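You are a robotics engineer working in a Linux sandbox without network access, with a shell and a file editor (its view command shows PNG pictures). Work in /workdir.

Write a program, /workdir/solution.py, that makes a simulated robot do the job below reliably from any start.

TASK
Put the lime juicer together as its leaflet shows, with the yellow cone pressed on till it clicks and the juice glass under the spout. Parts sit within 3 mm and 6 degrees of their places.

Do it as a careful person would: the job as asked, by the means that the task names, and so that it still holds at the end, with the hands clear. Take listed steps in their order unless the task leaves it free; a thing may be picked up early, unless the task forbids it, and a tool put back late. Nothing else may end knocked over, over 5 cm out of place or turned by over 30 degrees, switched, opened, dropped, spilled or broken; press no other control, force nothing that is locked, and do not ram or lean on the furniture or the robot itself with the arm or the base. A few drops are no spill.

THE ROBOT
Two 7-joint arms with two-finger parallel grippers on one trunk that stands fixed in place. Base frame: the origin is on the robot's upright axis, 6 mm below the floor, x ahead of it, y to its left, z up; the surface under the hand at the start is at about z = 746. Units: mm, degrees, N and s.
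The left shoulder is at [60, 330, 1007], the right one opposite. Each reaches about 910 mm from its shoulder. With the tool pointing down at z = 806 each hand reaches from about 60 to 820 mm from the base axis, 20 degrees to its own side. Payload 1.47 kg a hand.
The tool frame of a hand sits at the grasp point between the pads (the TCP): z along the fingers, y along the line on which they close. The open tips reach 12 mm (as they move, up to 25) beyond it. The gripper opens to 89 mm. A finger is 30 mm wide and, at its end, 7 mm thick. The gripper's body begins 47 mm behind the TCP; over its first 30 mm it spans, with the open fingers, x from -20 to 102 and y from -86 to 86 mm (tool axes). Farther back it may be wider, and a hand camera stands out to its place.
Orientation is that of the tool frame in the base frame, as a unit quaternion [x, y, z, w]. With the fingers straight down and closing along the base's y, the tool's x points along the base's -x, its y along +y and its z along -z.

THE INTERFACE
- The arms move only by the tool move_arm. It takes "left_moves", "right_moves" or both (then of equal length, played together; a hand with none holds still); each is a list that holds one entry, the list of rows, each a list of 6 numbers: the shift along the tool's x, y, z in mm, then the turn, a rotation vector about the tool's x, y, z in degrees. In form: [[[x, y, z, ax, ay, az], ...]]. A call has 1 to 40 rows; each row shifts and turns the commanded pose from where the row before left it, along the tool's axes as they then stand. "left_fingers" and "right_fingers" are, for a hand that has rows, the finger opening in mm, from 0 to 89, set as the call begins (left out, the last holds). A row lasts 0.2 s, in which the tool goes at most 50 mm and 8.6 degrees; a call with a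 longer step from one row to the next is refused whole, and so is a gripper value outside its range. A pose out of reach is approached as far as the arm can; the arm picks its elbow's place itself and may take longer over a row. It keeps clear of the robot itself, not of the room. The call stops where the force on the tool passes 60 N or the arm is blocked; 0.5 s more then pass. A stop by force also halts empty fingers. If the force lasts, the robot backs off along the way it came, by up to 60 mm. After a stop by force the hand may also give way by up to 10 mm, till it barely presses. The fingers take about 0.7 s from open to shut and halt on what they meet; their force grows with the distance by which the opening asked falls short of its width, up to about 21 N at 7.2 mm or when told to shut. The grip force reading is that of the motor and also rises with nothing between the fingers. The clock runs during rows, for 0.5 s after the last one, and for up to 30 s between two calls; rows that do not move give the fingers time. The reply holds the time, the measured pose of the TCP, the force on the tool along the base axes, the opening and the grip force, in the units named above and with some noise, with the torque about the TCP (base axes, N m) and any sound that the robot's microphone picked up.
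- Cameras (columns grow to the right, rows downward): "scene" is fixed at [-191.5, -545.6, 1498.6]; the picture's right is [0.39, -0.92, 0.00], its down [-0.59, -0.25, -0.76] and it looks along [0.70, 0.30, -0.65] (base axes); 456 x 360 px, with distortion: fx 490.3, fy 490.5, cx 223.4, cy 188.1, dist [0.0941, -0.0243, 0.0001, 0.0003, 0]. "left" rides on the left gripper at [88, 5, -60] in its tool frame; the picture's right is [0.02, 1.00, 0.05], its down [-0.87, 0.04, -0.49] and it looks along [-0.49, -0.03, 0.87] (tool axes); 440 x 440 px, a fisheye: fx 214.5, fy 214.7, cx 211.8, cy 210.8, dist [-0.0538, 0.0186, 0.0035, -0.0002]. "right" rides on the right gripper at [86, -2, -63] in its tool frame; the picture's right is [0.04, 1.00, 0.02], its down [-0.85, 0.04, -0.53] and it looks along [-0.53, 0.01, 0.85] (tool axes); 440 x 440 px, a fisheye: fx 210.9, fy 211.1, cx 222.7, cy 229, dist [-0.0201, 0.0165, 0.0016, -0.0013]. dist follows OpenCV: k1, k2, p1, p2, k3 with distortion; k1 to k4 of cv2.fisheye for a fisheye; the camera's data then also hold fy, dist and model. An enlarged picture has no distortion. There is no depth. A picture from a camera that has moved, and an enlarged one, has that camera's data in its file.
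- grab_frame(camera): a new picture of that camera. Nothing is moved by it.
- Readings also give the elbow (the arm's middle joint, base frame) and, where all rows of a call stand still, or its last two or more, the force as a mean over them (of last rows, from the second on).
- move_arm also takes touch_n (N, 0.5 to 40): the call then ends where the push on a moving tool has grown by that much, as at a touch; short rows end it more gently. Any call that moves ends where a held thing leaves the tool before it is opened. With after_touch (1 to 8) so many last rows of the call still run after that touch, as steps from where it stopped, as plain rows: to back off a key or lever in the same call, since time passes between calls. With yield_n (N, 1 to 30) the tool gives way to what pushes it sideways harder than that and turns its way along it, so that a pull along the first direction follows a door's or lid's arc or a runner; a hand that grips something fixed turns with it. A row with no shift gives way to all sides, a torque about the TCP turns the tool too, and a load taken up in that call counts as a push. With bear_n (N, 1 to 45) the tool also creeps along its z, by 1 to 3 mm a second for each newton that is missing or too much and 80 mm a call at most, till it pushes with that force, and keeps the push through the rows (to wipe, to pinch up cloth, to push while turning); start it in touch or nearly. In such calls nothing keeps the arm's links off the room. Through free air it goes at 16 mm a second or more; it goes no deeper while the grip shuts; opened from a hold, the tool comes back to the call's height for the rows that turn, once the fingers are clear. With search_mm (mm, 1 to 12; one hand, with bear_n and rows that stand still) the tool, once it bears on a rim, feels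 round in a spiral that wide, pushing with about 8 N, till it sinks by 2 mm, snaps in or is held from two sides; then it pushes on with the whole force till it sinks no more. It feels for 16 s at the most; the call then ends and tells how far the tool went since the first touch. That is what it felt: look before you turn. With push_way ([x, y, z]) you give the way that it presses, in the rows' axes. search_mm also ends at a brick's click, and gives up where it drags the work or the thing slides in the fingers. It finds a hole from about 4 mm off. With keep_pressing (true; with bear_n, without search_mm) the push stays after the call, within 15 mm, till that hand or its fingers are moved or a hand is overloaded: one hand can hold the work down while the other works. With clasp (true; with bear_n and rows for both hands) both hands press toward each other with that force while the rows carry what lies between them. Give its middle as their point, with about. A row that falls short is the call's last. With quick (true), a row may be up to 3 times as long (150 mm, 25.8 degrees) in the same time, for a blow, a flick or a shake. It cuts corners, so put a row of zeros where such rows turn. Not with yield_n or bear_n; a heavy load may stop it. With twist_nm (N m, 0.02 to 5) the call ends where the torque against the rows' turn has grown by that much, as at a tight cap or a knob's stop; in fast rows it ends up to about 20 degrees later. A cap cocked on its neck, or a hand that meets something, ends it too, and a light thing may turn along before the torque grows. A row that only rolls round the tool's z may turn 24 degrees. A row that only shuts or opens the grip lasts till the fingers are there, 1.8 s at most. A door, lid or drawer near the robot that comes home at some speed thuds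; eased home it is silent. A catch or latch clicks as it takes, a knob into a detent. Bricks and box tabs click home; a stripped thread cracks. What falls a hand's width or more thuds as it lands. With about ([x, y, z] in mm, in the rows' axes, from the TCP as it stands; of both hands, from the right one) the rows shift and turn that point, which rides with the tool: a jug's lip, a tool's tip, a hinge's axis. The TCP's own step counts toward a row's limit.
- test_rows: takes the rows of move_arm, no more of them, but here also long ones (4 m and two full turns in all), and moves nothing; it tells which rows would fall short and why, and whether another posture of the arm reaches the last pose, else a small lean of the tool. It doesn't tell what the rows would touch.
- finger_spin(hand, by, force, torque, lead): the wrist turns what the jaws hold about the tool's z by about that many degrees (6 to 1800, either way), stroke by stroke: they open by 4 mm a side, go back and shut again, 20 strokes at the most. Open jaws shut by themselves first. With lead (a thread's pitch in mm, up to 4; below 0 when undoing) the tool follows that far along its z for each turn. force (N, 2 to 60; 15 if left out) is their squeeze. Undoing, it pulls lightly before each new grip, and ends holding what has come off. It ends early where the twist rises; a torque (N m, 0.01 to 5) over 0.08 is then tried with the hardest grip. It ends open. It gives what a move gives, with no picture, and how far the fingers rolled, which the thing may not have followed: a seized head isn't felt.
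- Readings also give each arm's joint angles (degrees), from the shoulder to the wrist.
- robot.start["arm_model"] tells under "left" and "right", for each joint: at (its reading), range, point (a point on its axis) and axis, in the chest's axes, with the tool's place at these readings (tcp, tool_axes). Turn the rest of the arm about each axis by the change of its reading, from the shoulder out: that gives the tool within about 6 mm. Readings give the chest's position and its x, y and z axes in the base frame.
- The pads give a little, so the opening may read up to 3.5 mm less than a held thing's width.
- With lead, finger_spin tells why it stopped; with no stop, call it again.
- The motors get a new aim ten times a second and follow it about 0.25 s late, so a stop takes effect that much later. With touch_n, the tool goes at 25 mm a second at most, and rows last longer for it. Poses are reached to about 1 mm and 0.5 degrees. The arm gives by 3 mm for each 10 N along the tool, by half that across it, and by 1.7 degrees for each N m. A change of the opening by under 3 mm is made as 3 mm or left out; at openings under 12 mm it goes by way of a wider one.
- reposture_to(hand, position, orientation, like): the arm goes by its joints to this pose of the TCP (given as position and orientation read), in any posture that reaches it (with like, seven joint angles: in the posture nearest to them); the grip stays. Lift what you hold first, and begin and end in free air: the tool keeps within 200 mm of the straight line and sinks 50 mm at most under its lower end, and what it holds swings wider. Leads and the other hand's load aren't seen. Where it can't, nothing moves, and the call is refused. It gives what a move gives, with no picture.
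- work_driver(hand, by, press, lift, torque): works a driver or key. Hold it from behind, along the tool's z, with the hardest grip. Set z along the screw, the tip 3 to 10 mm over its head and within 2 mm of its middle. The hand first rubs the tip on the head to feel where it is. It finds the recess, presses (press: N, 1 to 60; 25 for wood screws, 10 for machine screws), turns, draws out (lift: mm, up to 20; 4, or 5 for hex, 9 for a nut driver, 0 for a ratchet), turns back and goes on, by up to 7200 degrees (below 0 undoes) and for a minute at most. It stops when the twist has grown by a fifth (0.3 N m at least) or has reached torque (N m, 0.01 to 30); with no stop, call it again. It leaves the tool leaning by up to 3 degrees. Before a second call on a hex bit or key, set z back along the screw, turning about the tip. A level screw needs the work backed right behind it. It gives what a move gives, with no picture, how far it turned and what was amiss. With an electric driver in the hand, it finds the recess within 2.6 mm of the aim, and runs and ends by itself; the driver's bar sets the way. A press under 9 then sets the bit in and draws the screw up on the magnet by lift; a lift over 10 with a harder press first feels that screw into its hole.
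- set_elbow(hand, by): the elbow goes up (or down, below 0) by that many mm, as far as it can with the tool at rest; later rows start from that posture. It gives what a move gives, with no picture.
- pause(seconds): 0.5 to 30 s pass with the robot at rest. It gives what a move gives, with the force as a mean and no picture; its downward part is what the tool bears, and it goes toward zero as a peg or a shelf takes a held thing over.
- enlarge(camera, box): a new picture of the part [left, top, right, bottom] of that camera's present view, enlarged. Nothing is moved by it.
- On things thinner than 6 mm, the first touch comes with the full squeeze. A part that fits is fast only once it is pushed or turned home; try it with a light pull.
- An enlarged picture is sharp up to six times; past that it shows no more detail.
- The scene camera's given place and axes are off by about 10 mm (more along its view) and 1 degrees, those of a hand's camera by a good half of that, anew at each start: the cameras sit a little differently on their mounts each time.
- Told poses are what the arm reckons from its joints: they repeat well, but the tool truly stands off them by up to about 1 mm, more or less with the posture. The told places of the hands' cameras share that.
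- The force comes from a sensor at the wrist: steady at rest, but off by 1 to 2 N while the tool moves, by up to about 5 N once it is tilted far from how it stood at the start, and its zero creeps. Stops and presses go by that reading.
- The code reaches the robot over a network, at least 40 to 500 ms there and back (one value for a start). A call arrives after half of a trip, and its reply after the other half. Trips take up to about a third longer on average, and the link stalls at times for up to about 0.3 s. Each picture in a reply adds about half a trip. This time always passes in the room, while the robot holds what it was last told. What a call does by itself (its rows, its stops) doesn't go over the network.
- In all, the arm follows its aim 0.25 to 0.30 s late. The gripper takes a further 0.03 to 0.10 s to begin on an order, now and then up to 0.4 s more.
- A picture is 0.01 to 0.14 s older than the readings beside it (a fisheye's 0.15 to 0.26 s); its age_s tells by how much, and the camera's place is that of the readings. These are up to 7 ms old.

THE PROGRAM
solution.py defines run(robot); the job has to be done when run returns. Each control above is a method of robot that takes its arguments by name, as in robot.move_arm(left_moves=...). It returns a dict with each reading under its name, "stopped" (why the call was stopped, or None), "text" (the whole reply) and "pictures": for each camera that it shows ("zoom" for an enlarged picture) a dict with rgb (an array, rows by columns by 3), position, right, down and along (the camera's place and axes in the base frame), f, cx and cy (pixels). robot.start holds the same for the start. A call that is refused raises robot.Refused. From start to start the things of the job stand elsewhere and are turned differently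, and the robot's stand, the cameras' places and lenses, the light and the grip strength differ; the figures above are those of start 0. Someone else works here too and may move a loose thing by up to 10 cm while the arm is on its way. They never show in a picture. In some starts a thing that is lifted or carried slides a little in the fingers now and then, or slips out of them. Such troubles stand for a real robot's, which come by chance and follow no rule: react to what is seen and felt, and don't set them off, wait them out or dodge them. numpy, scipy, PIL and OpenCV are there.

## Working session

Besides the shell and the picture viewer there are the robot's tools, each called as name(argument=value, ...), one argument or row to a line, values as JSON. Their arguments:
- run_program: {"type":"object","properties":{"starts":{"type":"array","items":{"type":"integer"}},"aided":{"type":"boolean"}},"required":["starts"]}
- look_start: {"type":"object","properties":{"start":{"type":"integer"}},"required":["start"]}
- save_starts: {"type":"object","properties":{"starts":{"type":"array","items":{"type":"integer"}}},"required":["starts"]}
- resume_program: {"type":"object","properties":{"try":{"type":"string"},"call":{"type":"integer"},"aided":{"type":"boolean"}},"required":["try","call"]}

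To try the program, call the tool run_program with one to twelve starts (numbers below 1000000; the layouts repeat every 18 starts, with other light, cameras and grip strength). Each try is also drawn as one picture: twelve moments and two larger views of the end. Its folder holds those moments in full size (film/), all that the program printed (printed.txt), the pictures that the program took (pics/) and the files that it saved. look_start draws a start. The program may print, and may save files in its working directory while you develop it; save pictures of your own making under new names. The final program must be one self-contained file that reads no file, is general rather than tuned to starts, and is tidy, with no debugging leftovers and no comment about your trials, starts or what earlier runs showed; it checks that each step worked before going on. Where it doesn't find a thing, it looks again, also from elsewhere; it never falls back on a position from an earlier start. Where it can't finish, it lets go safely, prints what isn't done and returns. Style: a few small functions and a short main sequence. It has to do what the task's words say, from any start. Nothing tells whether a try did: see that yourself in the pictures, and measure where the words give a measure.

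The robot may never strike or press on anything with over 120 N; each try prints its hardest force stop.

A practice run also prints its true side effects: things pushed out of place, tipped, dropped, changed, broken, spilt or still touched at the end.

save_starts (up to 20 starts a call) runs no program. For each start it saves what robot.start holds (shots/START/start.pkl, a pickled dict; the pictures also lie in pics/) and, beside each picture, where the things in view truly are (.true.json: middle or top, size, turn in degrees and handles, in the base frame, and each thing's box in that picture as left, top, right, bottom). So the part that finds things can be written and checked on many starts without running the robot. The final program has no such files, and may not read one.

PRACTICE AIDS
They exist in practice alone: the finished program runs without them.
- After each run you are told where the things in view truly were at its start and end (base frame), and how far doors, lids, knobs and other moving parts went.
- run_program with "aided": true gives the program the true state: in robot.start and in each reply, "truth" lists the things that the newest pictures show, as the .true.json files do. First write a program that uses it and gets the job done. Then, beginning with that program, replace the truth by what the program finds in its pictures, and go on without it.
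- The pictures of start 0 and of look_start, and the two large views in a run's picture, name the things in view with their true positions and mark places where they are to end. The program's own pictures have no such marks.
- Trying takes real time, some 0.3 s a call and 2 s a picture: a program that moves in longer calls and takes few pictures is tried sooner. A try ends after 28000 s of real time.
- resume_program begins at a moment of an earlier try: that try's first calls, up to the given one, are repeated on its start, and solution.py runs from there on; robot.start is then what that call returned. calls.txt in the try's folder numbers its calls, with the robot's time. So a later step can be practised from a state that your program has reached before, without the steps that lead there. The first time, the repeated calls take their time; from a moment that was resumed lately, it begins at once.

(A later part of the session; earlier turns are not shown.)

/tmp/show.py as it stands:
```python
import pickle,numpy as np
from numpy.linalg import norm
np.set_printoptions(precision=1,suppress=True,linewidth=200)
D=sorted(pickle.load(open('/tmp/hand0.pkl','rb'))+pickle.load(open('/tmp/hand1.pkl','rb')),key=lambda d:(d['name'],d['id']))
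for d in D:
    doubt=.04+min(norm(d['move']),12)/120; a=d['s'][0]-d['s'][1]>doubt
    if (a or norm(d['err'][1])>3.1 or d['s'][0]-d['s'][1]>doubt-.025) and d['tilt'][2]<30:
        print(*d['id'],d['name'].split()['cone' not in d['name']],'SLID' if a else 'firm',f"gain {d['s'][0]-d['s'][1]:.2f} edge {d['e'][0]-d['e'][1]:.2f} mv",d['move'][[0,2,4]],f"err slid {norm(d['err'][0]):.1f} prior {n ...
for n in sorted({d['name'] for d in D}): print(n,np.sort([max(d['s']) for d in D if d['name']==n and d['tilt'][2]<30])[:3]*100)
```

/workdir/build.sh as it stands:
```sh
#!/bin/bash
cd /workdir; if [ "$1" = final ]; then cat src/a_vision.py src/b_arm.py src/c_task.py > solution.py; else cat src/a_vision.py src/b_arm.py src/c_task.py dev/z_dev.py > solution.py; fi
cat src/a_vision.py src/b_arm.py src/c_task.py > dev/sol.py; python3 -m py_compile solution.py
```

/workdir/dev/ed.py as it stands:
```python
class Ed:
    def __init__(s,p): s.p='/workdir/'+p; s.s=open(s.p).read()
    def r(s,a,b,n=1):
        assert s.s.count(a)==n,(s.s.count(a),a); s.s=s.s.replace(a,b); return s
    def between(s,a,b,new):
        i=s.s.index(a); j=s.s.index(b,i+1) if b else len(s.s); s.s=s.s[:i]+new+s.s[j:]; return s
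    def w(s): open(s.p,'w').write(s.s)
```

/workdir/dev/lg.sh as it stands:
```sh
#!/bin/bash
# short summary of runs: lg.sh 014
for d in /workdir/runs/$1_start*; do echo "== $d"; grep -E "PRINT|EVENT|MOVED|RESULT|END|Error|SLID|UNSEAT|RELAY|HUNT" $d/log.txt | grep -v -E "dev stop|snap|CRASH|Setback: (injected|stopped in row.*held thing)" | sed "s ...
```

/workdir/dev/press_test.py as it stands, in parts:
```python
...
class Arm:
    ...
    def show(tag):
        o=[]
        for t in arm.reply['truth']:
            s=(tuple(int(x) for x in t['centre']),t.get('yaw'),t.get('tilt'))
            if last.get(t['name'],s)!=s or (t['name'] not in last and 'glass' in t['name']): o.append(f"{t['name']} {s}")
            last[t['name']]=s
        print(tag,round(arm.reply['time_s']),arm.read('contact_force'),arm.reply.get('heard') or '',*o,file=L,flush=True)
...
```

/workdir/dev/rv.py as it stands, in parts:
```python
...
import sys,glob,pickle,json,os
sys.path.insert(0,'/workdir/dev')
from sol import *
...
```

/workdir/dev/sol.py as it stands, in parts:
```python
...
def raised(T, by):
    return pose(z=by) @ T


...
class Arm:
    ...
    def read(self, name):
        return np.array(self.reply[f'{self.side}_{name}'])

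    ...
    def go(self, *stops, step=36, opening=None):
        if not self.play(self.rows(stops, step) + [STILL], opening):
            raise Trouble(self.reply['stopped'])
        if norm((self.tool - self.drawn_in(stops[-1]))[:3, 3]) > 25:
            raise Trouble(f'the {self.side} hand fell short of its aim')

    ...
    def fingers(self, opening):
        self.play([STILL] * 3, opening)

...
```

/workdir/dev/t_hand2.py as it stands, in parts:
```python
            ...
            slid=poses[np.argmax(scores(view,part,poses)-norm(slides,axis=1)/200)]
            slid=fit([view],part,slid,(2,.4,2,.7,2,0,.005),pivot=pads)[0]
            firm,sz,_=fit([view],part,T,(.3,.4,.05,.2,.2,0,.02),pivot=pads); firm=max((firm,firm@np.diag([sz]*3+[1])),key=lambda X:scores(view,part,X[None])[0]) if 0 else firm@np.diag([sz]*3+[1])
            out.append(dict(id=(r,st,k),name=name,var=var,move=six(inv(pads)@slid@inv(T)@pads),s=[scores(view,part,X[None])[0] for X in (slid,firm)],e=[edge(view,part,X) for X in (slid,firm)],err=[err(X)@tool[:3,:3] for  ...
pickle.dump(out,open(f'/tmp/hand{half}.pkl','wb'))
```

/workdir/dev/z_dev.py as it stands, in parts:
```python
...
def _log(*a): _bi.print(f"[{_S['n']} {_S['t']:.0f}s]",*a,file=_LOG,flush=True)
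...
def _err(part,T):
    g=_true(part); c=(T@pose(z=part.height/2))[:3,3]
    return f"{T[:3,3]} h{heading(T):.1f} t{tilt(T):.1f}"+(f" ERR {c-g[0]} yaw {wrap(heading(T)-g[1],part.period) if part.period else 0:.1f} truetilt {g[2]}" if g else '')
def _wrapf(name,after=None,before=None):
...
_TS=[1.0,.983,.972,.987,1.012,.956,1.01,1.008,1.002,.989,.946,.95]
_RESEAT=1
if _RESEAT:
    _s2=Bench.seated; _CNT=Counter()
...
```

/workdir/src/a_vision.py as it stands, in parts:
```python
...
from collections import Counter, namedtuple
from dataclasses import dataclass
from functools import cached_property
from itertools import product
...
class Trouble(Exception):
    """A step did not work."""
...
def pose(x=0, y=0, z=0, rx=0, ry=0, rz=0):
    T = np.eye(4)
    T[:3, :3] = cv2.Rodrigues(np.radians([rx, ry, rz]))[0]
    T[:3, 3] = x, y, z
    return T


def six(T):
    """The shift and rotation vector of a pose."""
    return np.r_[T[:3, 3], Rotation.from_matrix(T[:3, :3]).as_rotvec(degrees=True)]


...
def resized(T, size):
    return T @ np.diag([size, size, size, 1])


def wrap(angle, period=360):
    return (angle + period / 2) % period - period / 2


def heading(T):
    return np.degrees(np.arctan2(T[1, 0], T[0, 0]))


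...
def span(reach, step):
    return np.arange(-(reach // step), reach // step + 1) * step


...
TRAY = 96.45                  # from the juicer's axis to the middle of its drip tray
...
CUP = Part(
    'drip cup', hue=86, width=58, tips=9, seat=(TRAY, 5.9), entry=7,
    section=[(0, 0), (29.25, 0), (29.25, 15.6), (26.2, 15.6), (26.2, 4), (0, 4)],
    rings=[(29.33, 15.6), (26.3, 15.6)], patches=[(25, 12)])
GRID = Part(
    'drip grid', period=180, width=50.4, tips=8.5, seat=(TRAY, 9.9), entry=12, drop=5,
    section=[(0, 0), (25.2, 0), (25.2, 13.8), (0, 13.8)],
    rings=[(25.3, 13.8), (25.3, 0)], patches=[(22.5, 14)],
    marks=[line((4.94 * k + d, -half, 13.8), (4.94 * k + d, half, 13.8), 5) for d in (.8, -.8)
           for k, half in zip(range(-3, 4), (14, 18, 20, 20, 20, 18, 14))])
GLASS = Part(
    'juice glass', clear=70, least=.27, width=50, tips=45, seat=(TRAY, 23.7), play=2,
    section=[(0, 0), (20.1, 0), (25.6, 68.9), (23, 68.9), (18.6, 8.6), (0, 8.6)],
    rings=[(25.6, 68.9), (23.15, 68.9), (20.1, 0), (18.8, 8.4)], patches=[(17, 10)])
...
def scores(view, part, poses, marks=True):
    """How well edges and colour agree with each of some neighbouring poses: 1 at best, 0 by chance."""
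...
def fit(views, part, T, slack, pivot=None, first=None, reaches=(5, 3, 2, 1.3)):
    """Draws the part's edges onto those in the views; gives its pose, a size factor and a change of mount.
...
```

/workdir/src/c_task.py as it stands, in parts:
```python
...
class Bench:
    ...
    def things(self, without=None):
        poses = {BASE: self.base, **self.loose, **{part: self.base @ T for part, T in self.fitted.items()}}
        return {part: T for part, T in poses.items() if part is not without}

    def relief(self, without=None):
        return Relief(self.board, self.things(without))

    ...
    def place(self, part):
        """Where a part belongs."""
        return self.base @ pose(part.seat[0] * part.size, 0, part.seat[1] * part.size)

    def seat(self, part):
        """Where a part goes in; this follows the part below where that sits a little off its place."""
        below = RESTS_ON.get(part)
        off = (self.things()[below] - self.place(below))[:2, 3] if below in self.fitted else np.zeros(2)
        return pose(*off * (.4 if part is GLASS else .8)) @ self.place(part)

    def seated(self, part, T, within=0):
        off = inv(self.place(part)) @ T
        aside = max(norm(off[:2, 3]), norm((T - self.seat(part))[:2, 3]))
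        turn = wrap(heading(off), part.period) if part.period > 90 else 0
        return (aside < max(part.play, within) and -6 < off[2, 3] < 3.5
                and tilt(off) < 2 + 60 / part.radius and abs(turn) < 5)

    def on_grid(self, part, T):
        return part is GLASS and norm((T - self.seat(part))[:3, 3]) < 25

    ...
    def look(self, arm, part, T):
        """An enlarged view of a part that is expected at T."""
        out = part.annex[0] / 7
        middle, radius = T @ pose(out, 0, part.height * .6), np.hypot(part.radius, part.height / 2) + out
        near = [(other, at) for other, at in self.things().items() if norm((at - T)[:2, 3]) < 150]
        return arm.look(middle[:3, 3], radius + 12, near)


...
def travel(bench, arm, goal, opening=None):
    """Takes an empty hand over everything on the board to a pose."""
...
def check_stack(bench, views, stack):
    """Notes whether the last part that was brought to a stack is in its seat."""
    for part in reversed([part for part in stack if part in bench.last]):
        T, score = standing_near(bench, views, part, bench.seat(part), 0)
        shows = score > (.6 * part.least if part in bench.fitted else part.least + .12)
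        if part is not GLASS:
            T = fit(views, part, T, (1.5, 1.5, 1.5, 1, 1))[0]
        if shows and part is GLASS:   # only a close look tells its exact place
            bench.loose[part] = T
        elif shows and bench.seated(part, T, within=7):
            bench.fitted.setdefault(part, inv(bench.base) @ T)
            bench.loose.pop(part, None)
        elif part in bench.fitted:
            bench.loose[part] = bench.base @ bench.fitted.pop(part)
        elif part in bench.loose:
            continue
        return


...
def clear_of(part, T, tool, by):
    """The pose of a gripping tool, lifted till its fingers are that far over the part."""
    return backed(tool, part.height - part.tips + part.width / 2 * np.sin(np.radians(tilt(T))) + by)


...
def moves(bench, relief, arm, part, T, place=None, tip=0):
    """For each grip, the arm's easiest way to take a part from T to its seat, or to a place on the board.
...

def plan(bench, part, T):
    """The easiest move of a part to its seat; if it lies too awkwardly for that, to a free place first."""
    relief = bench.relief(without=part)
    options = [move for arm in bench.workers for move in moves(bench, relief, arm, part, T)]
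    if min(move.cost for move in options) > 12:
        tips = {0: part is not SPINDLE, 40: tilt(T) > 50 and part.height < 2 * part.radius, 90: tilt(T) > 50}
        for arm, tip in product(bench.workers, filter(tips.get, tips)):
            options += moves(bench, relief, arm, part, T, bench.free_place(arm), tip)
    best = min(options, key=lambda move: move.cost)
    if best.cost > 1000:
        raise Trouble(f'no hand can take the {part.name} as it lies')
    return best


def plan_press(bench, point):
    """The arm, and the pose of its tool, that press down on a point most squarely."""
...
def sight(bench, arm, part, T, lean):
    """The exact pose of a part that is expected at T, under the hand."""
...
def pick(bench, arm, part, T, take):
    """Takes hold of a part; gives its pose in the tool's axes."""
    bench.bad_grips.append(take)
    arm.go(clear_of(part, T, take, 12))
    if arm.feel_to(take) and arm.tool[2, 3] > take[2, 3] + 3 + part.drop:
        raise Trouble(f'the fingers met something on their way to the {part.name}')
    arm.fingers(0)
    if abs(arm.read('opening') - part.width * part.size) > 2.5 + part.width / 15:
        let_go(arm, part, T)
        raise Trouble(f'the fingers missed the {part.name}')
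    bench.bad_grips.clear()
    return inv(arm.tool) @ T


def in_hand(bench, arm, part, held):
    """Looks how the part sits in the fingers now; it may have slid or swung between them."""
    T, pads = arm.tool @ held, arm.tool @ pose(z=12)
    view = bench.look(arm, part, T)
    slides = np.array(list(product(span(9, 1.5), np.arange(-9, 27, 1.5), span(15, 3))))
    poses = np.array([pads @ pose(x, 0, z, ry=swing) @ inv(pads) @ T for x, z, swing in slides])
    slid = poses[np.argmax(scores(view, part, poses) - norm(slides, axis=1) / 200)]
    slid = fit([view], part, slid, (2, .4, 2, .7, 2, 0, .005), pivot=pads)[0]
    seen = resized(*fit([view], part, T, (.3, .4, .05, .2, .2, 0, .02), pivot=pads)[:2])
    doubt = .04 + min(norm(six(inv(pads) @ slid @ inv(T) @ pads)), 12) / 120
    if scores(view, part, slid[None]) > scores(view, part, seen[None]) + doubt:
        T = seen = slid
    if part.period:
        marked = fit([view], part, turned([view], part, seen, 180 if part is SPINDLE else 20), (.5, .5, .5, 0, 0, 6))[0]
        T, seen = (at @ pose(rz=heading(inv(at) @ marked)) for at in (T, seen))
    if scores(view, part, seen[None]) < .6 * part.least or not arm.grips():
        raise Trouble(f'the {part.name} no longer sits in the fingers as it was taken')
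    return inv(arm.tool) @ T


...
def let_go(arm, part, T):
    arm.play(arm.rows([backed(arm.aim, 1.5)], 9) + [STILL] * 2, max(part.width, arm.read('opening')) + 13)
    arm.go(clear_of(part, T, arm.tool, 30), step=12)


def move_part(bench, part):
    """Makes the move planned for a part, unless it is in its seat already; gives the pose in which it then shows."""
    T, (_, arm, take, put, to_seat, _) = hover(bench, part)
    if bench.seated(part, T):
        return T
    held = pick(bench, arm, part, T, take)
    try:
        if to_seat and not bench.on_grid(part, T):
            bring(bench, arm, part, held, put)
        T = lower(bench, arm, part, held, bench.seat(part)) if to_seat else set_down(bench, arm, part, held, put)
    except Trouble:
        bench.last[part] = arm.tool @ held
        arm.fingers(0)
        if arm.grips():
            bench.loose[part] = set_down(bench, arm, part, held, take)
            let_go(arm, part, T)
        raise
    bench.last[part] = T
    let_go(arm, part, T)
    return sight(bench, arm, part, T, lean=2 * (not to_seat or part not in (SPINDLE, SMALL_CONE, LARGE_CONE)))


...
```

```bash
cd /workdir && for s in 102 349; do grep -E "PRINT|EVENT|MOVED|RESULT|SLID|UNSEAT|RELAY|lowered" runs/034_start$s/log.txt | grep -v snap | cut -c1-170; awk '/   mv/{match($0,/F \[[^]]*\]/); split(substr($0,RSTART+3,RLENGTH-4),f,","); if (f[1]^2+f[2]^2+f[3]^2>64) print}' runs/034_start$s/log.txt | sed 's/ j \[.*//'; done
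cat > /tmp/e4.py <<'EOF'
import sys; sys.path[:0]=['/workdir','/workdir/dev']
from ed import Ed
Ed('src/a_vision.py').r("from dataclasses import dataclass\n","from dataclasses import dataclass, replace\n").w()
e=Ed('src/c_task.py')
e.r('''    def on_grid(self''','''    def in_cup(self, part, T):
        return part is GRID and self.seated(part, T @ pose(rz=heading(self.base) - heading(T)), within=7)

    def on_grid(self''')
e.r('''    arm.fingers(0)
    if abs(arm.read('opening') - part.width * part.size) > 2.5 + part.width / 15:
        let_go(arm, part, T)
        raise Trouble(f'the fingers missed the {part.name}')
''','''    arm.fingers(max(0, part.width * part.size - 9))   # no farther, in case they ride up on it
    if abs(arm.read('opening') - part.width * part.size) > 2.5 + part.width / 15:
        let_go(arm, part, T)
        raise Trouble(f'the fingers missed the {part.name}')
    arm.fingers(0)
''')
e.r('''def move_part(bench, part):''','''def turn_grid(bench, arm, T):
    """The grid can't be gripped inside the cup, so the cup is turned with it; gives the pose in which it then shows."""
    off = np.clip(wrap(heading(T) - heading(bench.base), GRID.period), -30, 30)
    cup = pose(*bench.things()[CUP][:3, 3], rz=heading(bench.base) + off)
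    move = cheapest(moves(bench, bench.relief(without=CUP), arm, replace(CUP, period=360), cup), CUP)
    travel(bench, arm, clear_of(CUP, cup, move.take, 37), move.opening)
    pick(bench, arm, CUP, cup, move.take)
    arm.go(raised(move.take, 2), raised(move.put, 1.5), step=5)
    let_go(arm, CUP, cup)
    bench.fitted[CUP] = inv(bench.base) @ bench.place(CUP)
    return sight(bench, arm, GRID, move.put @ inv(move.take) @ T, lean=2)


def move_part(bench, part):''')
e.r('''        return T
    held = pick(bench, arm, part, T, take)
''','''        return T
    if bench.in_cup(part, T):
        return turn_grid(bench, arm, T)
    held = pick(bench, arm, part, T, take)
''')
e.r('''def plan(bench, part, T):''','''def cheapest(options, part):
    best = min(options, key=lambda move: move.cost)
    if best.cost > 1000:
        raise Trouble(f'no hand can take the {part.name} as it lies')
    return best


def plan(bench, part, T):''')
e.r('''    best = min(options, key=lambda move: move.cost)
    if best.cost > 1000:
        raise Trouble(f'no hand can take the {part.name} as it lies')
    return best


def plan_press''','''    return cheapest(options, part)


def plan_press''')
e.r('''        if shows and part is GLASS:   # only a close look tells its exact place
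            bench.loose[part] = T
        elif shows and bench.seated(part, T, within=7):
            bench.fitted.setdefault(part, inv(bench.base) @ T)
            bench.loose.pop(part, None)
''','''        if shows and part is not GLASS and bench.seated(part, T, within=7):
            bench.fitted.setdefault(part, inv(bench.base) @ T)
            bench.loose.pop(part, None)
        elif shows and (part is GLASS or bench.in_cup(part, T)):   # a close look will tell how well it sits
            bench.fitted.pop(part, None)
            bench.loose[part] = T
''')
e.w()
s=open('/workdir/dev/z_dev.py').read()
s=s.replace("_RESEAT=1\n","""_RESEAT=0; _GRIDOFF=1
if _GRIDOFF:
    _lw=lower
    def lower(bench,arm,part,held,seat):
        if part is GRID and not _S.get('go'):
            _S['go']=1; a=float(_S['rng'].choice([-1,1])*_S['rng'].uniform(12,24)); _log('EVENT GRIDOFF',a); seat=seat@pose(rz=a)
        return _lw(bench,arm,part,held,seat)
_wrapf('turn_grid',lambda r,*a:_log('EVENT TURNED',_err(GRID,r)))
_wrapf('cheapest',lambda r,o,part:part is CUP and _log(' cheapest',f'{r.cost:.1f}'))
""")
open('/workdir/dev/z_dev.py','w').write(s)
EOF
python3 /tmp/e4.py && ./build.sh; awk 'length>120{print FILENAME":"FNR": "$0}' src/*.py; sed -n 1,30p dev/t_plan.py | cut -c1-200
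```

```text
[56 148s]  lowered drip cup tries 1 [-0.4  0.1 -0.3]
[64 161s] UNSEATED drip cup [ 1.8 -2.6 -0. ] t0.1
[77 180s]  lowered drip cup tries 2 [ 0.1  0.  -0. ]
[96 210s]  lowered drip grid tries 1 [-0.3  0.5  5.4]
[106 223s] PRINT Setback: the fingers missed the drip grid.
[129 270s]  lowered drive spindle tries 1 [-0.1  0.2 -0.5]
[146 300s]  lowered juice glass tries 1 [ 0.7 -0.1 -0.2]
[162 332s]  lowered juice bowl tries 1 [ 0.1 -0.4 -0.5]
[176 357s]  lowered juice bowl tries 1 [ 0.5 -0.3  0.1]
[192 386s]  lowered pulp sieve tries 1 [ 0.1  0.  -0.5]
[209 410s]  lowered pulp sieve tries 1 [0.1 0.7 0.4]
[226 438s]  lowered yellow cone tries 1 [ 0.3 -0.3  1. ]
[249 481s]  lowered orange cone tries 1 [ 1.5  1.2 -0.6]
[265 509s]  lowered orange cone tries 1 [ 0.4  0.1 -0. ]
[286 546s]  lowered dust cover tries 1 [0.  1.1 0.2]
[301 569s]  lowered dust cover tries 1 [-1.1  0.5  0.7]
[315 594s] PRINT The juicer is together.
[318 594s] RESULT BAD 1 cup 2.2 grid 2.5/-5 spindle 1.0/4 glass 3.3 bowl 1.6/0 sieve 2.1 cone 0.9 cone 2.1 cover 1.3
[104 220s]    mv r 3 [405.0, -125.4, 788.0] F [-5.3, -4.9, 16.7] o 39.9
[55 133s]  lowered drip cup tries 1 [ 0.2 -0.8 -0.1]
[69 150s]  lowered drip cup tries 1 [-0.1 -0.1 -0.3]
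[87 180s]  lowered drip grid tries 1 [ 0.5 -1.1  4.1]
[100 201s] PRINT Setback: the fingers missed the drip grid.
[124 241s] SLID drive spindle v36 slid/firm/used [0.77, 0.7, 0.78] change [-2.   0.3  3.  -0.1  0.5  0.4] [553.1  64.6 867.5] h10.3 t0.6 ERR [-2.1  0.8 -3.1] yaw 5.3 true
[150 272s]  lowered drive spindle tries 8 [0.3 0.1 0.4]
[167 300s]  lowered juice glass tries 1 [ 0.3  0.2 -0.3]
[184 334s]  lowered juice bowl tries 1 [-0.2 -0.1  0. ]
[198 358s]  lowered juice bowl tries 1 [ 0.3 -0.4 -0.2]
[215 386s]  lowered pulp sieve tries 1 [ 0.3  0.2 -0.5]
[232 411s]  lowered pulp sieve tries 1 [ 0.1 -0.5 -0.4]
[243 430s] EVENT ['heard: thud', 'stopped in row 14 (left hand): the held thing left the tool; the commanded pose is now the measured one']
[244 432s] PRINT Setback: stopped in row 14 (left hand): the held thing left the tool; the commanded pose is now the measured one.
[284 520s]  lowered yellow cone tries 1 [-0.2 -0.1  1.1]
[305 559s]  lowered orange cone tries 1 [ 0.7  0.1 -0.1]
[322 587s]  lowered orange cone tries 1 [ 0.7 -0.1  0.1]
[342 622s]  lowered dust cover tries 1 [-0.7  0.1  0.8]
[356 642s]  lowered dust cover tries 1 [ 0.6 -0.4  0.4]
[370 666s] PRINT The juicer is together.
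[373 666s] RESULT OK cup 2.1 grid 2.8/-2 spindle 0.6/-1 glass 0.2 bowl 1.3/1 sieve 0.4 cone 0.9 cone 0.7 cover 0.8
[98 198s]    mv l 3 [458.3, 46.6, 796.0] F [-2.1, 3.6, 12.9] o 0.0
from rv import *
import types,time
np.set_printoptions(precision=1,suppress=True,linewidth=220)
def mk(st):
    b=Bench(types.SimpleNamespace(start=pickle.load(open(f'../shots/{st}/start.pkl','rb')))); b.workers=b.arms; return b
def show(b,part,T):
    t=time.time(); r=plan(b,part,T); held=inv(r.take)@T
    print(part.name,'tilt %.0f'%tilt(T),'->','seat' if r.to_seat else 'relay %.0f at %s'%(tilt(r.put@held),(r.put@held)[:3,3]),r.arm.side,f'cost {r.cost:.1f}',*[f'| psi {r.arm.twist(t):.0f} lean {180-
    return r,held
if __name__=='__main__':
    R=Run('18_6'); v=R.view(39); T=R.V[39]['uses'][-1][1]
    b=mk(6); b.base=pose(603.9,14.1,751.5,rz=162.4); b.board=pose(556,33,751.5,rz=-7.4)
    b.loose={COVER:pose(486,257,751.5),SIEVE:pose(589,-125,751.5),BOWL:pose(650,168,751.5,rz=-119),LARGE_CONE:pose(422,-169,751.5)}
    rest=lambda p,T:b.relief().dropped(T[None],p.skin(2))[0]
    for part,T in [(SPINDLE,T),(CUP,rest(CUP,pose(450,-70,rx=180))),(GRID,rest(GRID,pose(450,-70,rx=180))),(GLASS,rest(GLASS,pose(450,-70,ry=85.5))),(SMALL_CONE,rest(SMALL_CONE,pose(450,-70,ry=118)))]
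        for _ in range(4):
            r,held=show(b,part,T)
            if r.to_seat: break
            T=r.put@held
```

```bash
cd /workdir && grep -E "CAL|spot (juicer base|juice glass)|(seated|UNSEATED) juice glass" runs/034_start102/log.txt | awk -F'[][ ]' '$2>=140 || /CAL/' | cut -c1-170; grep CAL runs/034_start349/log.txt | cut -c1-170; cd dev && export OMP_NUM_THREADS=1 && python3 - <<'EOF'
s=open('t_hand2.py').read()
s=s.replace("slid=fit([view],part,slid,(2,.4,2,.7,2,0,.005),pivot=pads)[0]","slid,s2,_=fit([view],part,T,(1,.4,4,.7,2.5,0,.02),pivot=pads,first=[slid],reaches=(3,3,2,1.3))")
s=s.replace("s=[scores(view,part,X[None])[0] for X in (slid,firm)]","s=[scores(view,part,X[None])[0] for X in (resized(slid,s2),firm)]")
open('t_hand2.py','w').write(s)
s=open('/tmp/show.py').read()
s=s.replace("""f"err slid {norm(d['err'][0]):.1f} prior {norm(d['err'][1]):.1f} tt{d['tilt'][2]}")""","""'err slid',d['err'][0],'prior',d['err'][1],f"t{d['tilt'][0]:.0f}/{d['tilt'][2]}")""").replace(""" edge {d['e'][0]-d['e'][1]:.2f}""","")
s=s[:s.index('for n in sorted')]
open('/tmp/show.py','w').write(s)
EOF
(python3 t_hand2.py 0 & python3 t_hand2.py 1; wait); python3 /tmp/show.py
```

```text
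[15 38s] CAL right [5.0, -1.7, 2.2, 0.5, -0.5, 0.0] size 0.9577 min 0.92 [ 491.4 -163.   740.5] h158.2 t0.0 ERR [ 0.8 -1.1 -0.9] yaw 0.2 truetilt 0
[31 68s] CAL left [-0.4, 1.0, 7.2, 0.1, 0.6, -0.3] size 0.9597 min 0.90 [ 491.5 -162.   741.3] h158.4 t0.0 ERR [ 0.9 -0.  -0. ] yaw 0.4 truetilt 0
[142 293s]  spot juicer base v40 score 0.89 [ 492.4 -162.4  740.4] h157.6 t0.0 ERR [ 0.9 -1.4 -1. ] yaw -0.4 truetilt 0
[149 303s]  spot juice glass v42 score 0.45 [ 408.3 -126.3  763.1] h27.9 t0.2 ERR [-0.8 -0.2  0.1] yaw 0.0 truetilt 0
[149 303s]  spot juicer base v42 score 0.80 [ 492.2 -161.7  740.4] h157.7 t0.0 ERR [ 0.6 -0.7 -0.9] yaw -0.3 truetilt 0
[149 303s]  seated juice glass [-1.  -0.3 -0. ] t0.2
[158 323s]  spot juicer base v44 score 0.56 [ 492.4 -162.3  740.4] h157.9 t0.0 ERR [ 0.8 -1.3 -1. ] yaw -0.1 truetilt 0
[172 348s]  spot juicer base v48 score 0.76 [ 492.4 -162.1  740.4] h157.9 t0.0 ERR [ 0.9 -1.1 -1. ] yaw -0.1 truetilt 0
[272 518s]  spot juice glass v71 score 0.44 [ 408.7 -126.1  763.1] h27.9 t0.2 ERR [-0.5 -0.   0.1] yaw 0.0 truetilt 0
[272 518s]  spot juicer base v71 score 0.70 [ 492.7 -161.6  740.4] h157.7 t0.0 ERR [ 1.1 -0.6 -0.9] yaw -0.3 truetilt 0
[272 518s]  seated juice glass [-0.9 -0.3 -0. ] t0.2
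[272 518s]  seated juice glass [-0.9 -0.3 -0. ] t0.2
[15 33s] CAL left [8.1, 0.3, 6.7, 0.0, 0.5, 0.2] size 1.0041 min 0.91 [554.6  64.5 747.1] h-169.4 t0.0 ERR [-0.8  0.1  0.5] yaw -0.4 truetilt 0
[31 60s] CAL right [-0.7, 7.3, 6.1, -0.1, 0.2, -0.3] size 1.0121 min 0.90 [555.7  64.1 746.4] h-169.1 t0.0 ERR [ 0.1 -0.4  0.3] yaw -0.1 truetilt 0
29 32 18 cup SLID gain 0.09 mv [-0.1  1.7 -0.3] err slid [0.4 0.8 0.5] prior [ 0.6  0.8 -1.2] t0/0
29 37 18 cup SLID gain 0.29 mv [-0.2 -3.2 -1.5] err slid [-0. -0.  1.] prior [0.5 0.3 4.2] t2/2
34 102 18 cup firm gain 0.00 mv [-0.  -0.4 -0.3] err slid [ 1.2 -2.1  0.8] prior [ 1.2 -2.6  1.2] t0/0
34 349 18 cup SLID gain 0.06 mv [-0.7  2.4 -0.1] err slid [1.5 0.9 2.3] prior [ 2.2  0.3 -0.1] t0/0
23 18 29 grid SLID gain 0.09 mv [ 0.1  1.4 -0.3] err slid [-0.8 -1.2  1.1] prior [-0.8 -1.2 -0.3] t0/0
34 349 35 spindle SLID gain 0.06 mv [-0.6  1.4  0.6] err slid [-0.5  1.1  1.3] prior [ 0.   0.7 -0.1] t1/0
30 13 67 cover firm gain -0.00 mv [-0.3 -1.3 -1.6] err slid [-1.3  2.6  0.2] prior [-0.   3.2  1.6] t2/4
30 3 33 bowl SLID gain 0.15 mv [ 0.6  3.8 -2. ] err slid [-1.  -0.   1.1] prior [-1.6 -0.4 -2.7] t2/2
19 8 90 glass firm gain 0.05 mv [-0.2  1.  -3.4] err slid [ 1.5 -1.1 -2. ] prior [ 3.1 -0.  -3.2] t1/0
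24 25 46 glass SLID gain 0.06 mv [-0.2  1.8 -0.1] err slid [0.4 1.  1.8] prior [0.6 0.5 0. ] t0/0
25 28 43 glass SLID gain 0.05 mv [ 0.2  0.9 -0.3] err slid [ 0.6 -0.4 -0. ] prior [ 0.5 -0.1 -1. ] t1/0
25 29 61 glass SLID gain 0.39 mv [ 1.8 15.9 -0.5] err slid [-1.   0.1  2.6] prior [ -2.6   0.7 -13.3] t1/2
29 32 34 glass SLID gain 0.06 mv [ 0.3  1.3 -0.4] err slid [-0.2  1.2 -0.4] prior [-0.3  1.  -1.7] t0/0
29 37 31 glass SLID gain 0.31 mv [ 0.2 10.3 -0.2] err slid [ 0.3 -0.   0.6] prior [ 0.1 -0.3 -9.7] t1/0
29 37 65 glass firm gain 0.03 mv [ 0.   1.2 -0.2] err slid [-0.2  0.3  1. ] prior [-0.2  0.1 -0.2] t0/0
30 2 56 glass SLID gain 0.08 mv [ 0.1  2.4 -0. ] err slid [ 1.4 -0.3  0.5] prior [ 1.3 -1.2 -1.8] t2/3
23 18 53 orange SLID gain 0.07 mv [ 0.1  1.6 -1.6] err slid [-0.3  0.4  1.4] prior [-0.7  0.5 -0.3] t2/0
25 29 91 orange firm gain 0.03 mv [ 0.  -0.   0.9] err slid [ 0.2 -0.4 -0.1] prior [ 0.4 -0.4 -0. ] t1/0
26 24 54 sieve SLID gain 0.27 mv [ 0.7  4.7 -1.2] err slid [-0.4 -0.5  0.7] prior [-0.8 -0.  -5.1] t2/2
30 2 64 sieve firm gain 0.02 mv [0.1 3.7 2.3] err slid [ 0.  -0.3 -0.6] prior [-0.8  0.1 -4.7] t2/2
30 16 38 sieve SLID gain 0.28 mv [0.1 4.5 1.7] err slid [-0.6  0.2  1.5] prior [-1.2  0.5 -4.8] t3/3
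23 18 49 yellow SLID gain 0.07 mv [0.1 1.6 1.2] err slid [-0.5 -0.1  0.9] prior [-0.6  0.6 -0.7] t1/0
25 30 132 yellow SLID gain 0.11 mv [-0.4  1.4  1. ] err slid [-0.6 -0.2  2. ] prior [-0.3 -0.7  0.7] t1/0
29 32 79 yellow firm gain 0.03 mv [0.2 0.5 0.5] err slid [-0.4  0.2 -0. ] prior [-0.6  0.8 -0.5] t1/1
33 349 44 yellow SLID gain 0.07 mv [-0.1  1.4  1.9] err slid [-1.   0.6  1.3] prior [-0.8  0.7 -0.2] t2/0
34 349 79 yellow SLID gain 0.10 mv [-0.3  2.3  0.6] err slid [-1.1  0.5  2.3] prior [-0.8  0.4  0. ] t1/0
```

```bash
cd /workdir && cat > /tmp/e5.py <<'EOF'
import sys; sys.path[:0]=['/workdir','/workdir/dev']
from ed import Ed
e=Ed('src/c_task.py')
e.between("def in_hand(","    if part.period:\n        marked",'''def slid_pose(view, part, T, pads):
    """The pose, and a size factor, of a held part if it has slid from T or swung between the pads."""
    slides = np.array(list(product(span(9, 1.5), np.arange(-9, 27, 1.5), span(15, 3))))
    poses = np.array([pads @ pose(x, 0, z, ry=swing) @ inv(pads) @ T for x, z, swing in slides])
    rough = poses[np.argmax(scores(view, part, poses) - norm(slides, axis=1) / 200)]
    return fit([view], part, T, (1, .4, 4, .7, 2.5, 0, .02), pivot=pads, first=[rough], reaches=(3, 3, 2, 1.3))[:2]


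def in_hand(bench, arm, part, held):
    """Looks how the part sits in the fingers now; gives its pose in the tool's axes."""
    T, pads = arm.tool @ held, arm.tool @ pose(z=12)
    view = bench.look(arm, part, T)
    seen = resized(*fit([view], part, T, (.3, .4, .05, .2, .2, 0, .02), pivot=pads)[:2])
    slid, size = slid_pose(view, part, T, pads)
    doubt = .04 + min(norm(six(inv(pads) @ slid @ inv(T) @ pads)), 12) / 120
    if scores(view, part, resized(slid, size)[None]) > scores(view, part, seen[None]) + doubt:
        T, seen = slid, resized(slid, size)
''')
e.w()
Ed('src/a_vision.py').r("seat=(TRAY, 23.7), play=2,","seat=(TRAY, 23.7), play=1.7,").w()
EOF
grep -q "def slid_pose" src/c_task.py || python3 /tmp/e5.py; ./build.sh; awk 'length>120{print FILENAME":"FNR": "$0}' src/*.py; grep -n "_GRIDOFF=" dev/z_dev.py
```

```text
98:_RESEAT=0; _GRIDOFF=1
```

run_program(
  starts=[273,349,8],
  aided=true,
)

```text
start 273: the program ran to its end; ended at 551 s after 257 calls; force stops 0; side effects: none; picture: runs/035_start273/film.png
truly, at the start (base frame, mm): juicer base middle [548.0, -352.0, 811.0], turned -138.0 degrees; drip cup middle [388.0, -354.0, 759.0], turned 24.0 degrees; drip grid middle [435.0, -611.0, 758.0], turned 37.0 degrees; juice glass middle [380.0, -519.0, 785.0], turned -123.0 degrees; drive spindle middle [550.0, -221.0, 774.0], turned -128.0 degrees; juice bowl middle [702.0, -313.0, 771.0], turned -82.0 degrees; pulp sieve middle [522.0, -504.0, 766.0], turned -81.0 degrees; large cone middle [339.0, -444.0, 776.0], turned -39.0 degrees; dust cover middle [627.0, -121.0, 786.0], turned -97.0 degrees; small cone middle [801.0, -209.0, 770.0], turned -164.0 degrees; draining board middle [545.0, -359.0, 747.0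], turned -131.0 degrees; pudding sample middle [235.0, -573.0, 761.0], turned -119.0 degrees; cream pot middle [385.0, -692.0, 759.0], turned -77.0 degrees; water beaker middle [248.0, -666.0, 771.0], turned -150.0 degrees; tasting tray leaflet middle [717.0, -668.0, 867.0], turned -122.0 degrees; tasting spoon middle [451.0, -758.0, 747.0], turned -109.0 degrees
truly, at the end (base frame, mm): juicer base middle [548.0, -352.0, 811.0], turned -138.0 degrees; drip cup middle [510.0, -309.0, 765.0], turned 89.0 degrees; drip grid middle [510.0, -309.0, 768.0], turned 42.0 degrees; juice glass middle [510.0, -310.0, 809.0], turned -89.0 degrees; juice bowl middle [564.0, -369.0, 883.0], turned -137.0 degrees; pulp sieve middle [575.0, -380.0, 902.0], turned -67.0 degrees; large cone middle [575.0, -381.0, 923.0], turned -26.0 degrees; dust cover middle [575.0, -380.0, 944.0], turned -123.0 degrees; small cone middle [574.0, -381.0, 914.0], turned -180.0 degrees; pudding sample middle [235.0, -573.0, 761.0], turned -119.0 degrees; cream pot middle [385.0, -692.0, 759.0], turned -77.0 degrees; water beaker middle [248.0, -666.0, 771.0], turned -150.0 degrees; draining board middle [545.0, -359.0, 747.0], turned -131.0 degrees; tasting spoon middle [451.0, -758.0, 747.0], turned -109.0 degrees
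Setback: the fingers missed the drip grid.
The juicer is together.

start 349: the program ran to its end; ended at 450 s after 240 calls; force stops 0; side effects: none; picture: runs/035_start349/film.png
truly, at the start (base frame, mm): juicer base middle [517.0, 57.0, 807.0], turned -79.0 degrees; drip cup middle [409.0, -51.0, 755.0], turned 164.0 degrees; drip grid middle [647.0, -165.0, 754.0], turned -158.0 degrees; juice glass middle [551.0, -188.0, 782.0], turned -178.0 degrees; drive spindle middle [395.0, 167.0, 770.0], turned 102.0 degrees; juice bowl middle [536.0, 251.0, 767.0], turned 66.0 degrees; pulp sieve middle [600.0, -62.0, 762.0], turned -147.0 degrees; large cone middle [412.0, -148.0, 772.0], turned 149.0 degrees; dust cover middle [374.0, 271.0, 783.0], turned 159.0 degrees; small cone middle [559.0, 379.0, 766.0], turned 47.0 degrees; draining board middle [505.0, 78.0, 742.0], turned -78.0 degrees; napkin middle [474.0, 549.0, 756.0], its own corners [[467.0, 618.0, 737.0], [389.0, 509.0, 740.0], [481.0, 422.0, 737.0], [547.0, 642.0, 739.0]], 29% lying open; pudding sample middle [441.0, -382.0, 756.0], turned -33.0 degrees
truly, at the end (base frame, mm): juicer base middle [517.0, 57.0, 807.0], turned -79.0 degrees; drip cup middle [461.0, 47.0, 760.0], turned 177.0 degrees; drip grid middle [461.0, 46.0, 763.0], turned -80.0 degrees; juice glass middle [462.0, 47.0, 805.0], turned -135.0 degrees; juice bowl middle [539.0, 61.0, 881.0], turned -79.0 degrees; pulp sieve middle [556.0, 65.0, 901.0], turned -133.0 degrees; large cone middle [557.0, 65.0, 922.0], turned 157.0 degrees; dust cover middle [556.0, 64.0, 944.0], turned 137.0 degrees; small cone middle [556.0, 64.0, 914.0], turned 15.0 degrees; pudding sample middle [441.0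, -382.0, 756.0], turned -33.0 degrees; napkin middle [474.0, 549.0, 756.0], its own corners [[467.0, 618.0, 737.0], [389.0, 509.0, 740.0], [481.0, 422.0, 737.0], [547.0, 642.0, 739.0]], 29% lying open; water beaker middle [528.0, -352.0, 766.0], turned -83.0 degrees; lid middle [-23.0, -556.0, 1006.0], turned -61.0 degrees; sugar jar middle [-23.0, -556.0, 953.0], turned -61.0 degrees
The juicer is together.

start 8: the program ran to its end; ended at 646 s after 311 calls; force stops 0; side effects: none; picture: runs/035_start8/film.png
truly, at the start (base frame, mm): juicer base middle [620.0, -36.0, 798.0], turned -65.0 degrees; drip cup middle [534.0, -173.0, 747.0], turned -102.0 degrees; drip grid middle [778.0, -250.0, 746.0], turned 14.0 degrees; juice glass middle [649.0, -250.0, 773.0], turned -131.0 degrees; drive spindle middle [508.0, 70.0, 762.0], turned -178.0 degrees; juice bowl middle [666.0, 124.0, 759.0], turned -110.0 degrees; pulp sieve middle [718.0, -167.0, 754.0], turned -102.0 degrees; large cone middle [533.0, -253.0, 764.0], turned 157.0 degrees; dust cover middle [499.0, 172.0, 774.0], turned 151.0 degrees; small cone middle [651.0, 249.0, 758.0], turned 159.0 degrees; draining board middle [614.0, -17.0, 735.0], turned -79.0 degrees; pudding sample middle [546.0, -463.0, 751.0], turned -81.0 degrees; water beaker middle [650.0, -388.0, 762.0], turned -123.0 degrees; napkin middle [596.0, 471.0, 749.0], its own corners [[591.0, 539.0, 731.0], [509.0, 434.0, 734.0], [596.0, 343.0, 731.0], [673.0, 560.0, 732.0]], 29% lying open
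truly, at the end (base frame, mm): juicer base middle [620.0, -36.0, 798.0], turned -65.0 degrees; drip cup middle [570.0, -60.0, 753.0], turned -37.0 degrees; drip grid middle [570.0, -60.0, 756.0], turned 114.0 degrees; juice glass middle [571.0, -60.0, 796.0], turned -86.0 degrees; juice bowl middle [640.0, -25.0, 869.0], turned -65.0 degrees; pulp sieve middle [653.0, -20.0, 888.0], turned -114.0 degrees; large cone middle [654.0, -20.0, 909.0], turned 170.0 degrees; dust cover middle [654.0, -20.0, 930.0], turned 126.0 degrees; small cone middle [654.0, -20.0, 901.0], turned 133.0 degrees; lid middle [49.0, -611.0, 999.0], turned -64.0 degrees; sugar jar middle [49.0, -611.0, 947.0], turned -64.0 degrees; pudding sample middle [546.0, -463.0, 751.0], turned -81.0 degrees; napkin middle [596.0, 471.0, 749.0], its own corners [[591.0, 539.0, 731.0], [509.0, 434.0, 734.0], [596.0, 343.0, 731.0], [673.0, 560.0, 732.0]], 29% lying open
Setback: the fingers missed the drip grid.
The juicer is together.
```

```bash
cd /workdir && dev/lg.sh 035 170; for s in 273 8; do n=$(grep -n "missed the drip grid" runs/035_start$s/log.txt | head -1 | cut -d: -f1); sed -n "$((n-12)),${n}p" runs/035_start$s/log.txt | sed 's/ j \[.*//' | cut -c1-170; done
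```

```text
== /workdir/runs/035_start273
[52 136s] PRINT Setback: the fingers missed the drip grid.
[78 221s] HUNT drip grid v25 0.97 [ 461.2 -588.7  751.7] h-51.9 t0.0 ERR [ 0.2 -0.7  0.5] yaw 0.1 truetilt 0
[87 241s] EVENT GRIDOFF -15.832632973453594
[94 250s] UNSEATED drip grid [-0.6  0.  -0. ] t1.1
[96 252s] UNSEATED drip grid [-0.5 -0.5 -0. ] t0.1
[107 270s] EVENT TURNED [ 510.4 -309.5  761.4] h-48.1 t0.2 ERR [ 0.4 -0.5  0.2] yaw -0.1 truetilt 0
[254 550s] PRINT The juicer is together.
[257 550s] RESULT OK cup 0.8 grid 0.9/0 spindle 1.1/-2 glass 0.2 bowl 0.8/1 sieve 1.6 cone 1.0 cone 1.4 cover 1.5
[257 550s] END cpu 88 views 71 low elbow 1111.9
== /workdir/runs/035_start349
[71 160s] EVENT GRIDOFF -14.949379393339553
[77 167s] UNSEATED drip grid [-0.6  1.1  0. ] t0.1
[82 178s] UNSEATED drip grid [-1.7  0.8  0. ] t0.1
[91 189s] EVENT TURNED [461.2  46.2 756.2] h9.8 t0.2 ERR [ 0.2  0.2 -0.8] yaw -0.2 truetilt 0
[157 307s] SLID pulp sieve v40 slid/firm/used [0.78, 0.7, 0.78] change [-0.2  0.7  1.7 -0.3  2.2 -0. ] [555.4  64.  929.4] h20.5 t1.7 ERR [-0.1 -0.   1.4] yaw 0.0 truetil
[237 450s] PRINT The juicer is together.
[240 450s] RESULT OK cup 1.5 grid 1.1/-1 spindle 0.8/-4 glass 2.3 bowl 1.4/0 sieve 0.7 cone 1.1 cone 1.5 cover 0.7
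[240 450s] END cpu 59 views 59 low elbow 1177.9
== /workdir/runs/035_start8
[70 172s] PRINT Setback: the fingers missed the drip grid.
[98 259s] HUNT drip grid v29 0.87 [ 772.  -255.2  740.1] h-72.7 t0.0 ERR [-0.  -0.2  0.9] yaw 0.3 truetilt 0
[108 281s] EVENT GRIDOFF -20.301948696077076
[114 288s] UNSEATED drip grid [ 1.2  1.3 -0. ] t0.8
[119 299s] UNSEATED drip grid [-1.2 -0.8 -0. ] t0.1
[128 312s] EVENT TURNED [569.9 -59.8 749.8] h24.6 t0.6 ERR [-0.1  0.1  0.5] yaw 0.6 truetilt 0
[214 467s] SLID pulp sieve v58 slid/firm/used [0.82, 0.26, 0.82] change [-1.1  3.5  5.5 -2.1 -5.5  0. ] [650.6 -24.2 912.8] h5.0 t5.7 ERR [ 5.  -4.2  5.3] yaw 0.0 truetil
[266 566s] UNSEATED juice glass [ 0.3  1.9 -0. ] t0.1
[308 645s] PRINT The juicer is together.
[311 645s] RESULT OK cup 0.8 grid 0.8/-1 spindle 0.3/-2 glass 1.7 bowl 1.5/0 sieve 1.3 cone 0.8 cone 0.4 cover 0.4
[311 645s] END cpu 94 views 79 low elbow 1124.0
[42 120s]    mv r 6 [508.3, -304.5, 955.3] F [-1.4, -0.4, -0.4] o 70.8
[43 123s]    mv r rep [435.6, -611.0, 954.6] F [-1.1, 0.1, -0.2] o 70.8
[44 125s]    mv r 6 [435.6, -610.7, 826.1] F [-0.8, -0.1, 0.2] o 66.1
[45 125s]  spot drip grid v15 score 0.93 [ 435.5 -611.8  751.7] h-52.7 t0.0 ERR [ 0.5 -0.8  0.5] yaw 0.3 truetilt 0
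[45 125s] PLAN drip grid right cost 2.1 | psi 134 lean 7 str 372 | psi 99 lean 7 str 372 crowd [0.5 0.5]
[46 127s]    mv r 4 [435.0, -608.8, 826.7] F [-0.6, 0.2, -0.1] o 66.1
[47 127s]  spot drip grid v16 score 0.94 [ 435.8 -612.   751.7] h-52.7 t0.0 ERR [ 0.8 -1.   0.5] yaw 0.3 truetilt 0
[48 129s]    mv r 2 [435.3, -609.9, 801.8] F [-0.4, 0.4, 0.2] o 66.1
[49 131s]    mv r 7 [436.2, -609.3, 786.2] F [-1.4, 0.4, 3.6] o 66.4
[50 133s]    mv r 3 [438.2, -611.2, 789.1] F [0.1, -0.2, 7.2] o 41.2
[51 134s]    mv r 3 [435.8, -609.6, 786.2] F [-1.5, -0.4, 1.7] o 63.3
[52 136s]    mv r 4 [435.8, -609.7, 821.8] F [-0.8, -0.1, 0.0] o 63.3
[52 136s] PRINT Setback: the fingers missed the drip grid.
[61 156s]  spot drip cup v19 score 0.89 [568.2 -59.4 745.9] h55.7 t0.1 ERR [-0.8 -0.4  0.5] yaw 0.0 truetilt 0
[61 156s]  seated drip cup [ 0.9 -0.8 -0. ] t0.1
[61 156s] PLAN drip grid right cost 7.2 | psi 138 lean 14 str 602 | psi -142 lean 14 str 452 crowd [0.  1.5]
[62 158s]    mv r 6 [564.6, -57.6, 942.4] F [-0.2, -0.1, 0.5] o 70.7
[63 161s]    mv r rep [760.2, -248.6, 942.0] F [-0.1, -0.5, 0.4] o 70.7
[64 164s]    mv r 6 [775.3, -248.2, 815.5] F [-0.3, -0.2, 0.5] o 66.7
[65 164s]  spot drip grid v20 score 0.89 [ 778.  -250.2  740.1] h-76.4 t0.0 ERR [-0.  -0.2  0.9] yaw -0.4 truetilt 0
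[66 165s]    mv r 2 [774.4, -247.9, 789.9] F [-0.3, -0.2, 0.3] o 66.7
[67 168s]    mv r 7 [774.4, -247.5, 773.6] F [0.0, -0.3, 0.5] o 66.7
[68 169s]    mv r 3 [776.2, -246.6, 779.7] F [0.4, 0.0, 5.9] o 40.8
[69 170s]    mv r 3 [774.5, -247.4, 775.5] F [-0.1, 0.2, 0.4] o 62.9
[70 172s]    mv r 4 [774.6, -247.5, 811.3] F [0.0, 0.0, 0.3] o 62.9
[70 172s] PRINT Setback: the fingers missed the drip grid.
```

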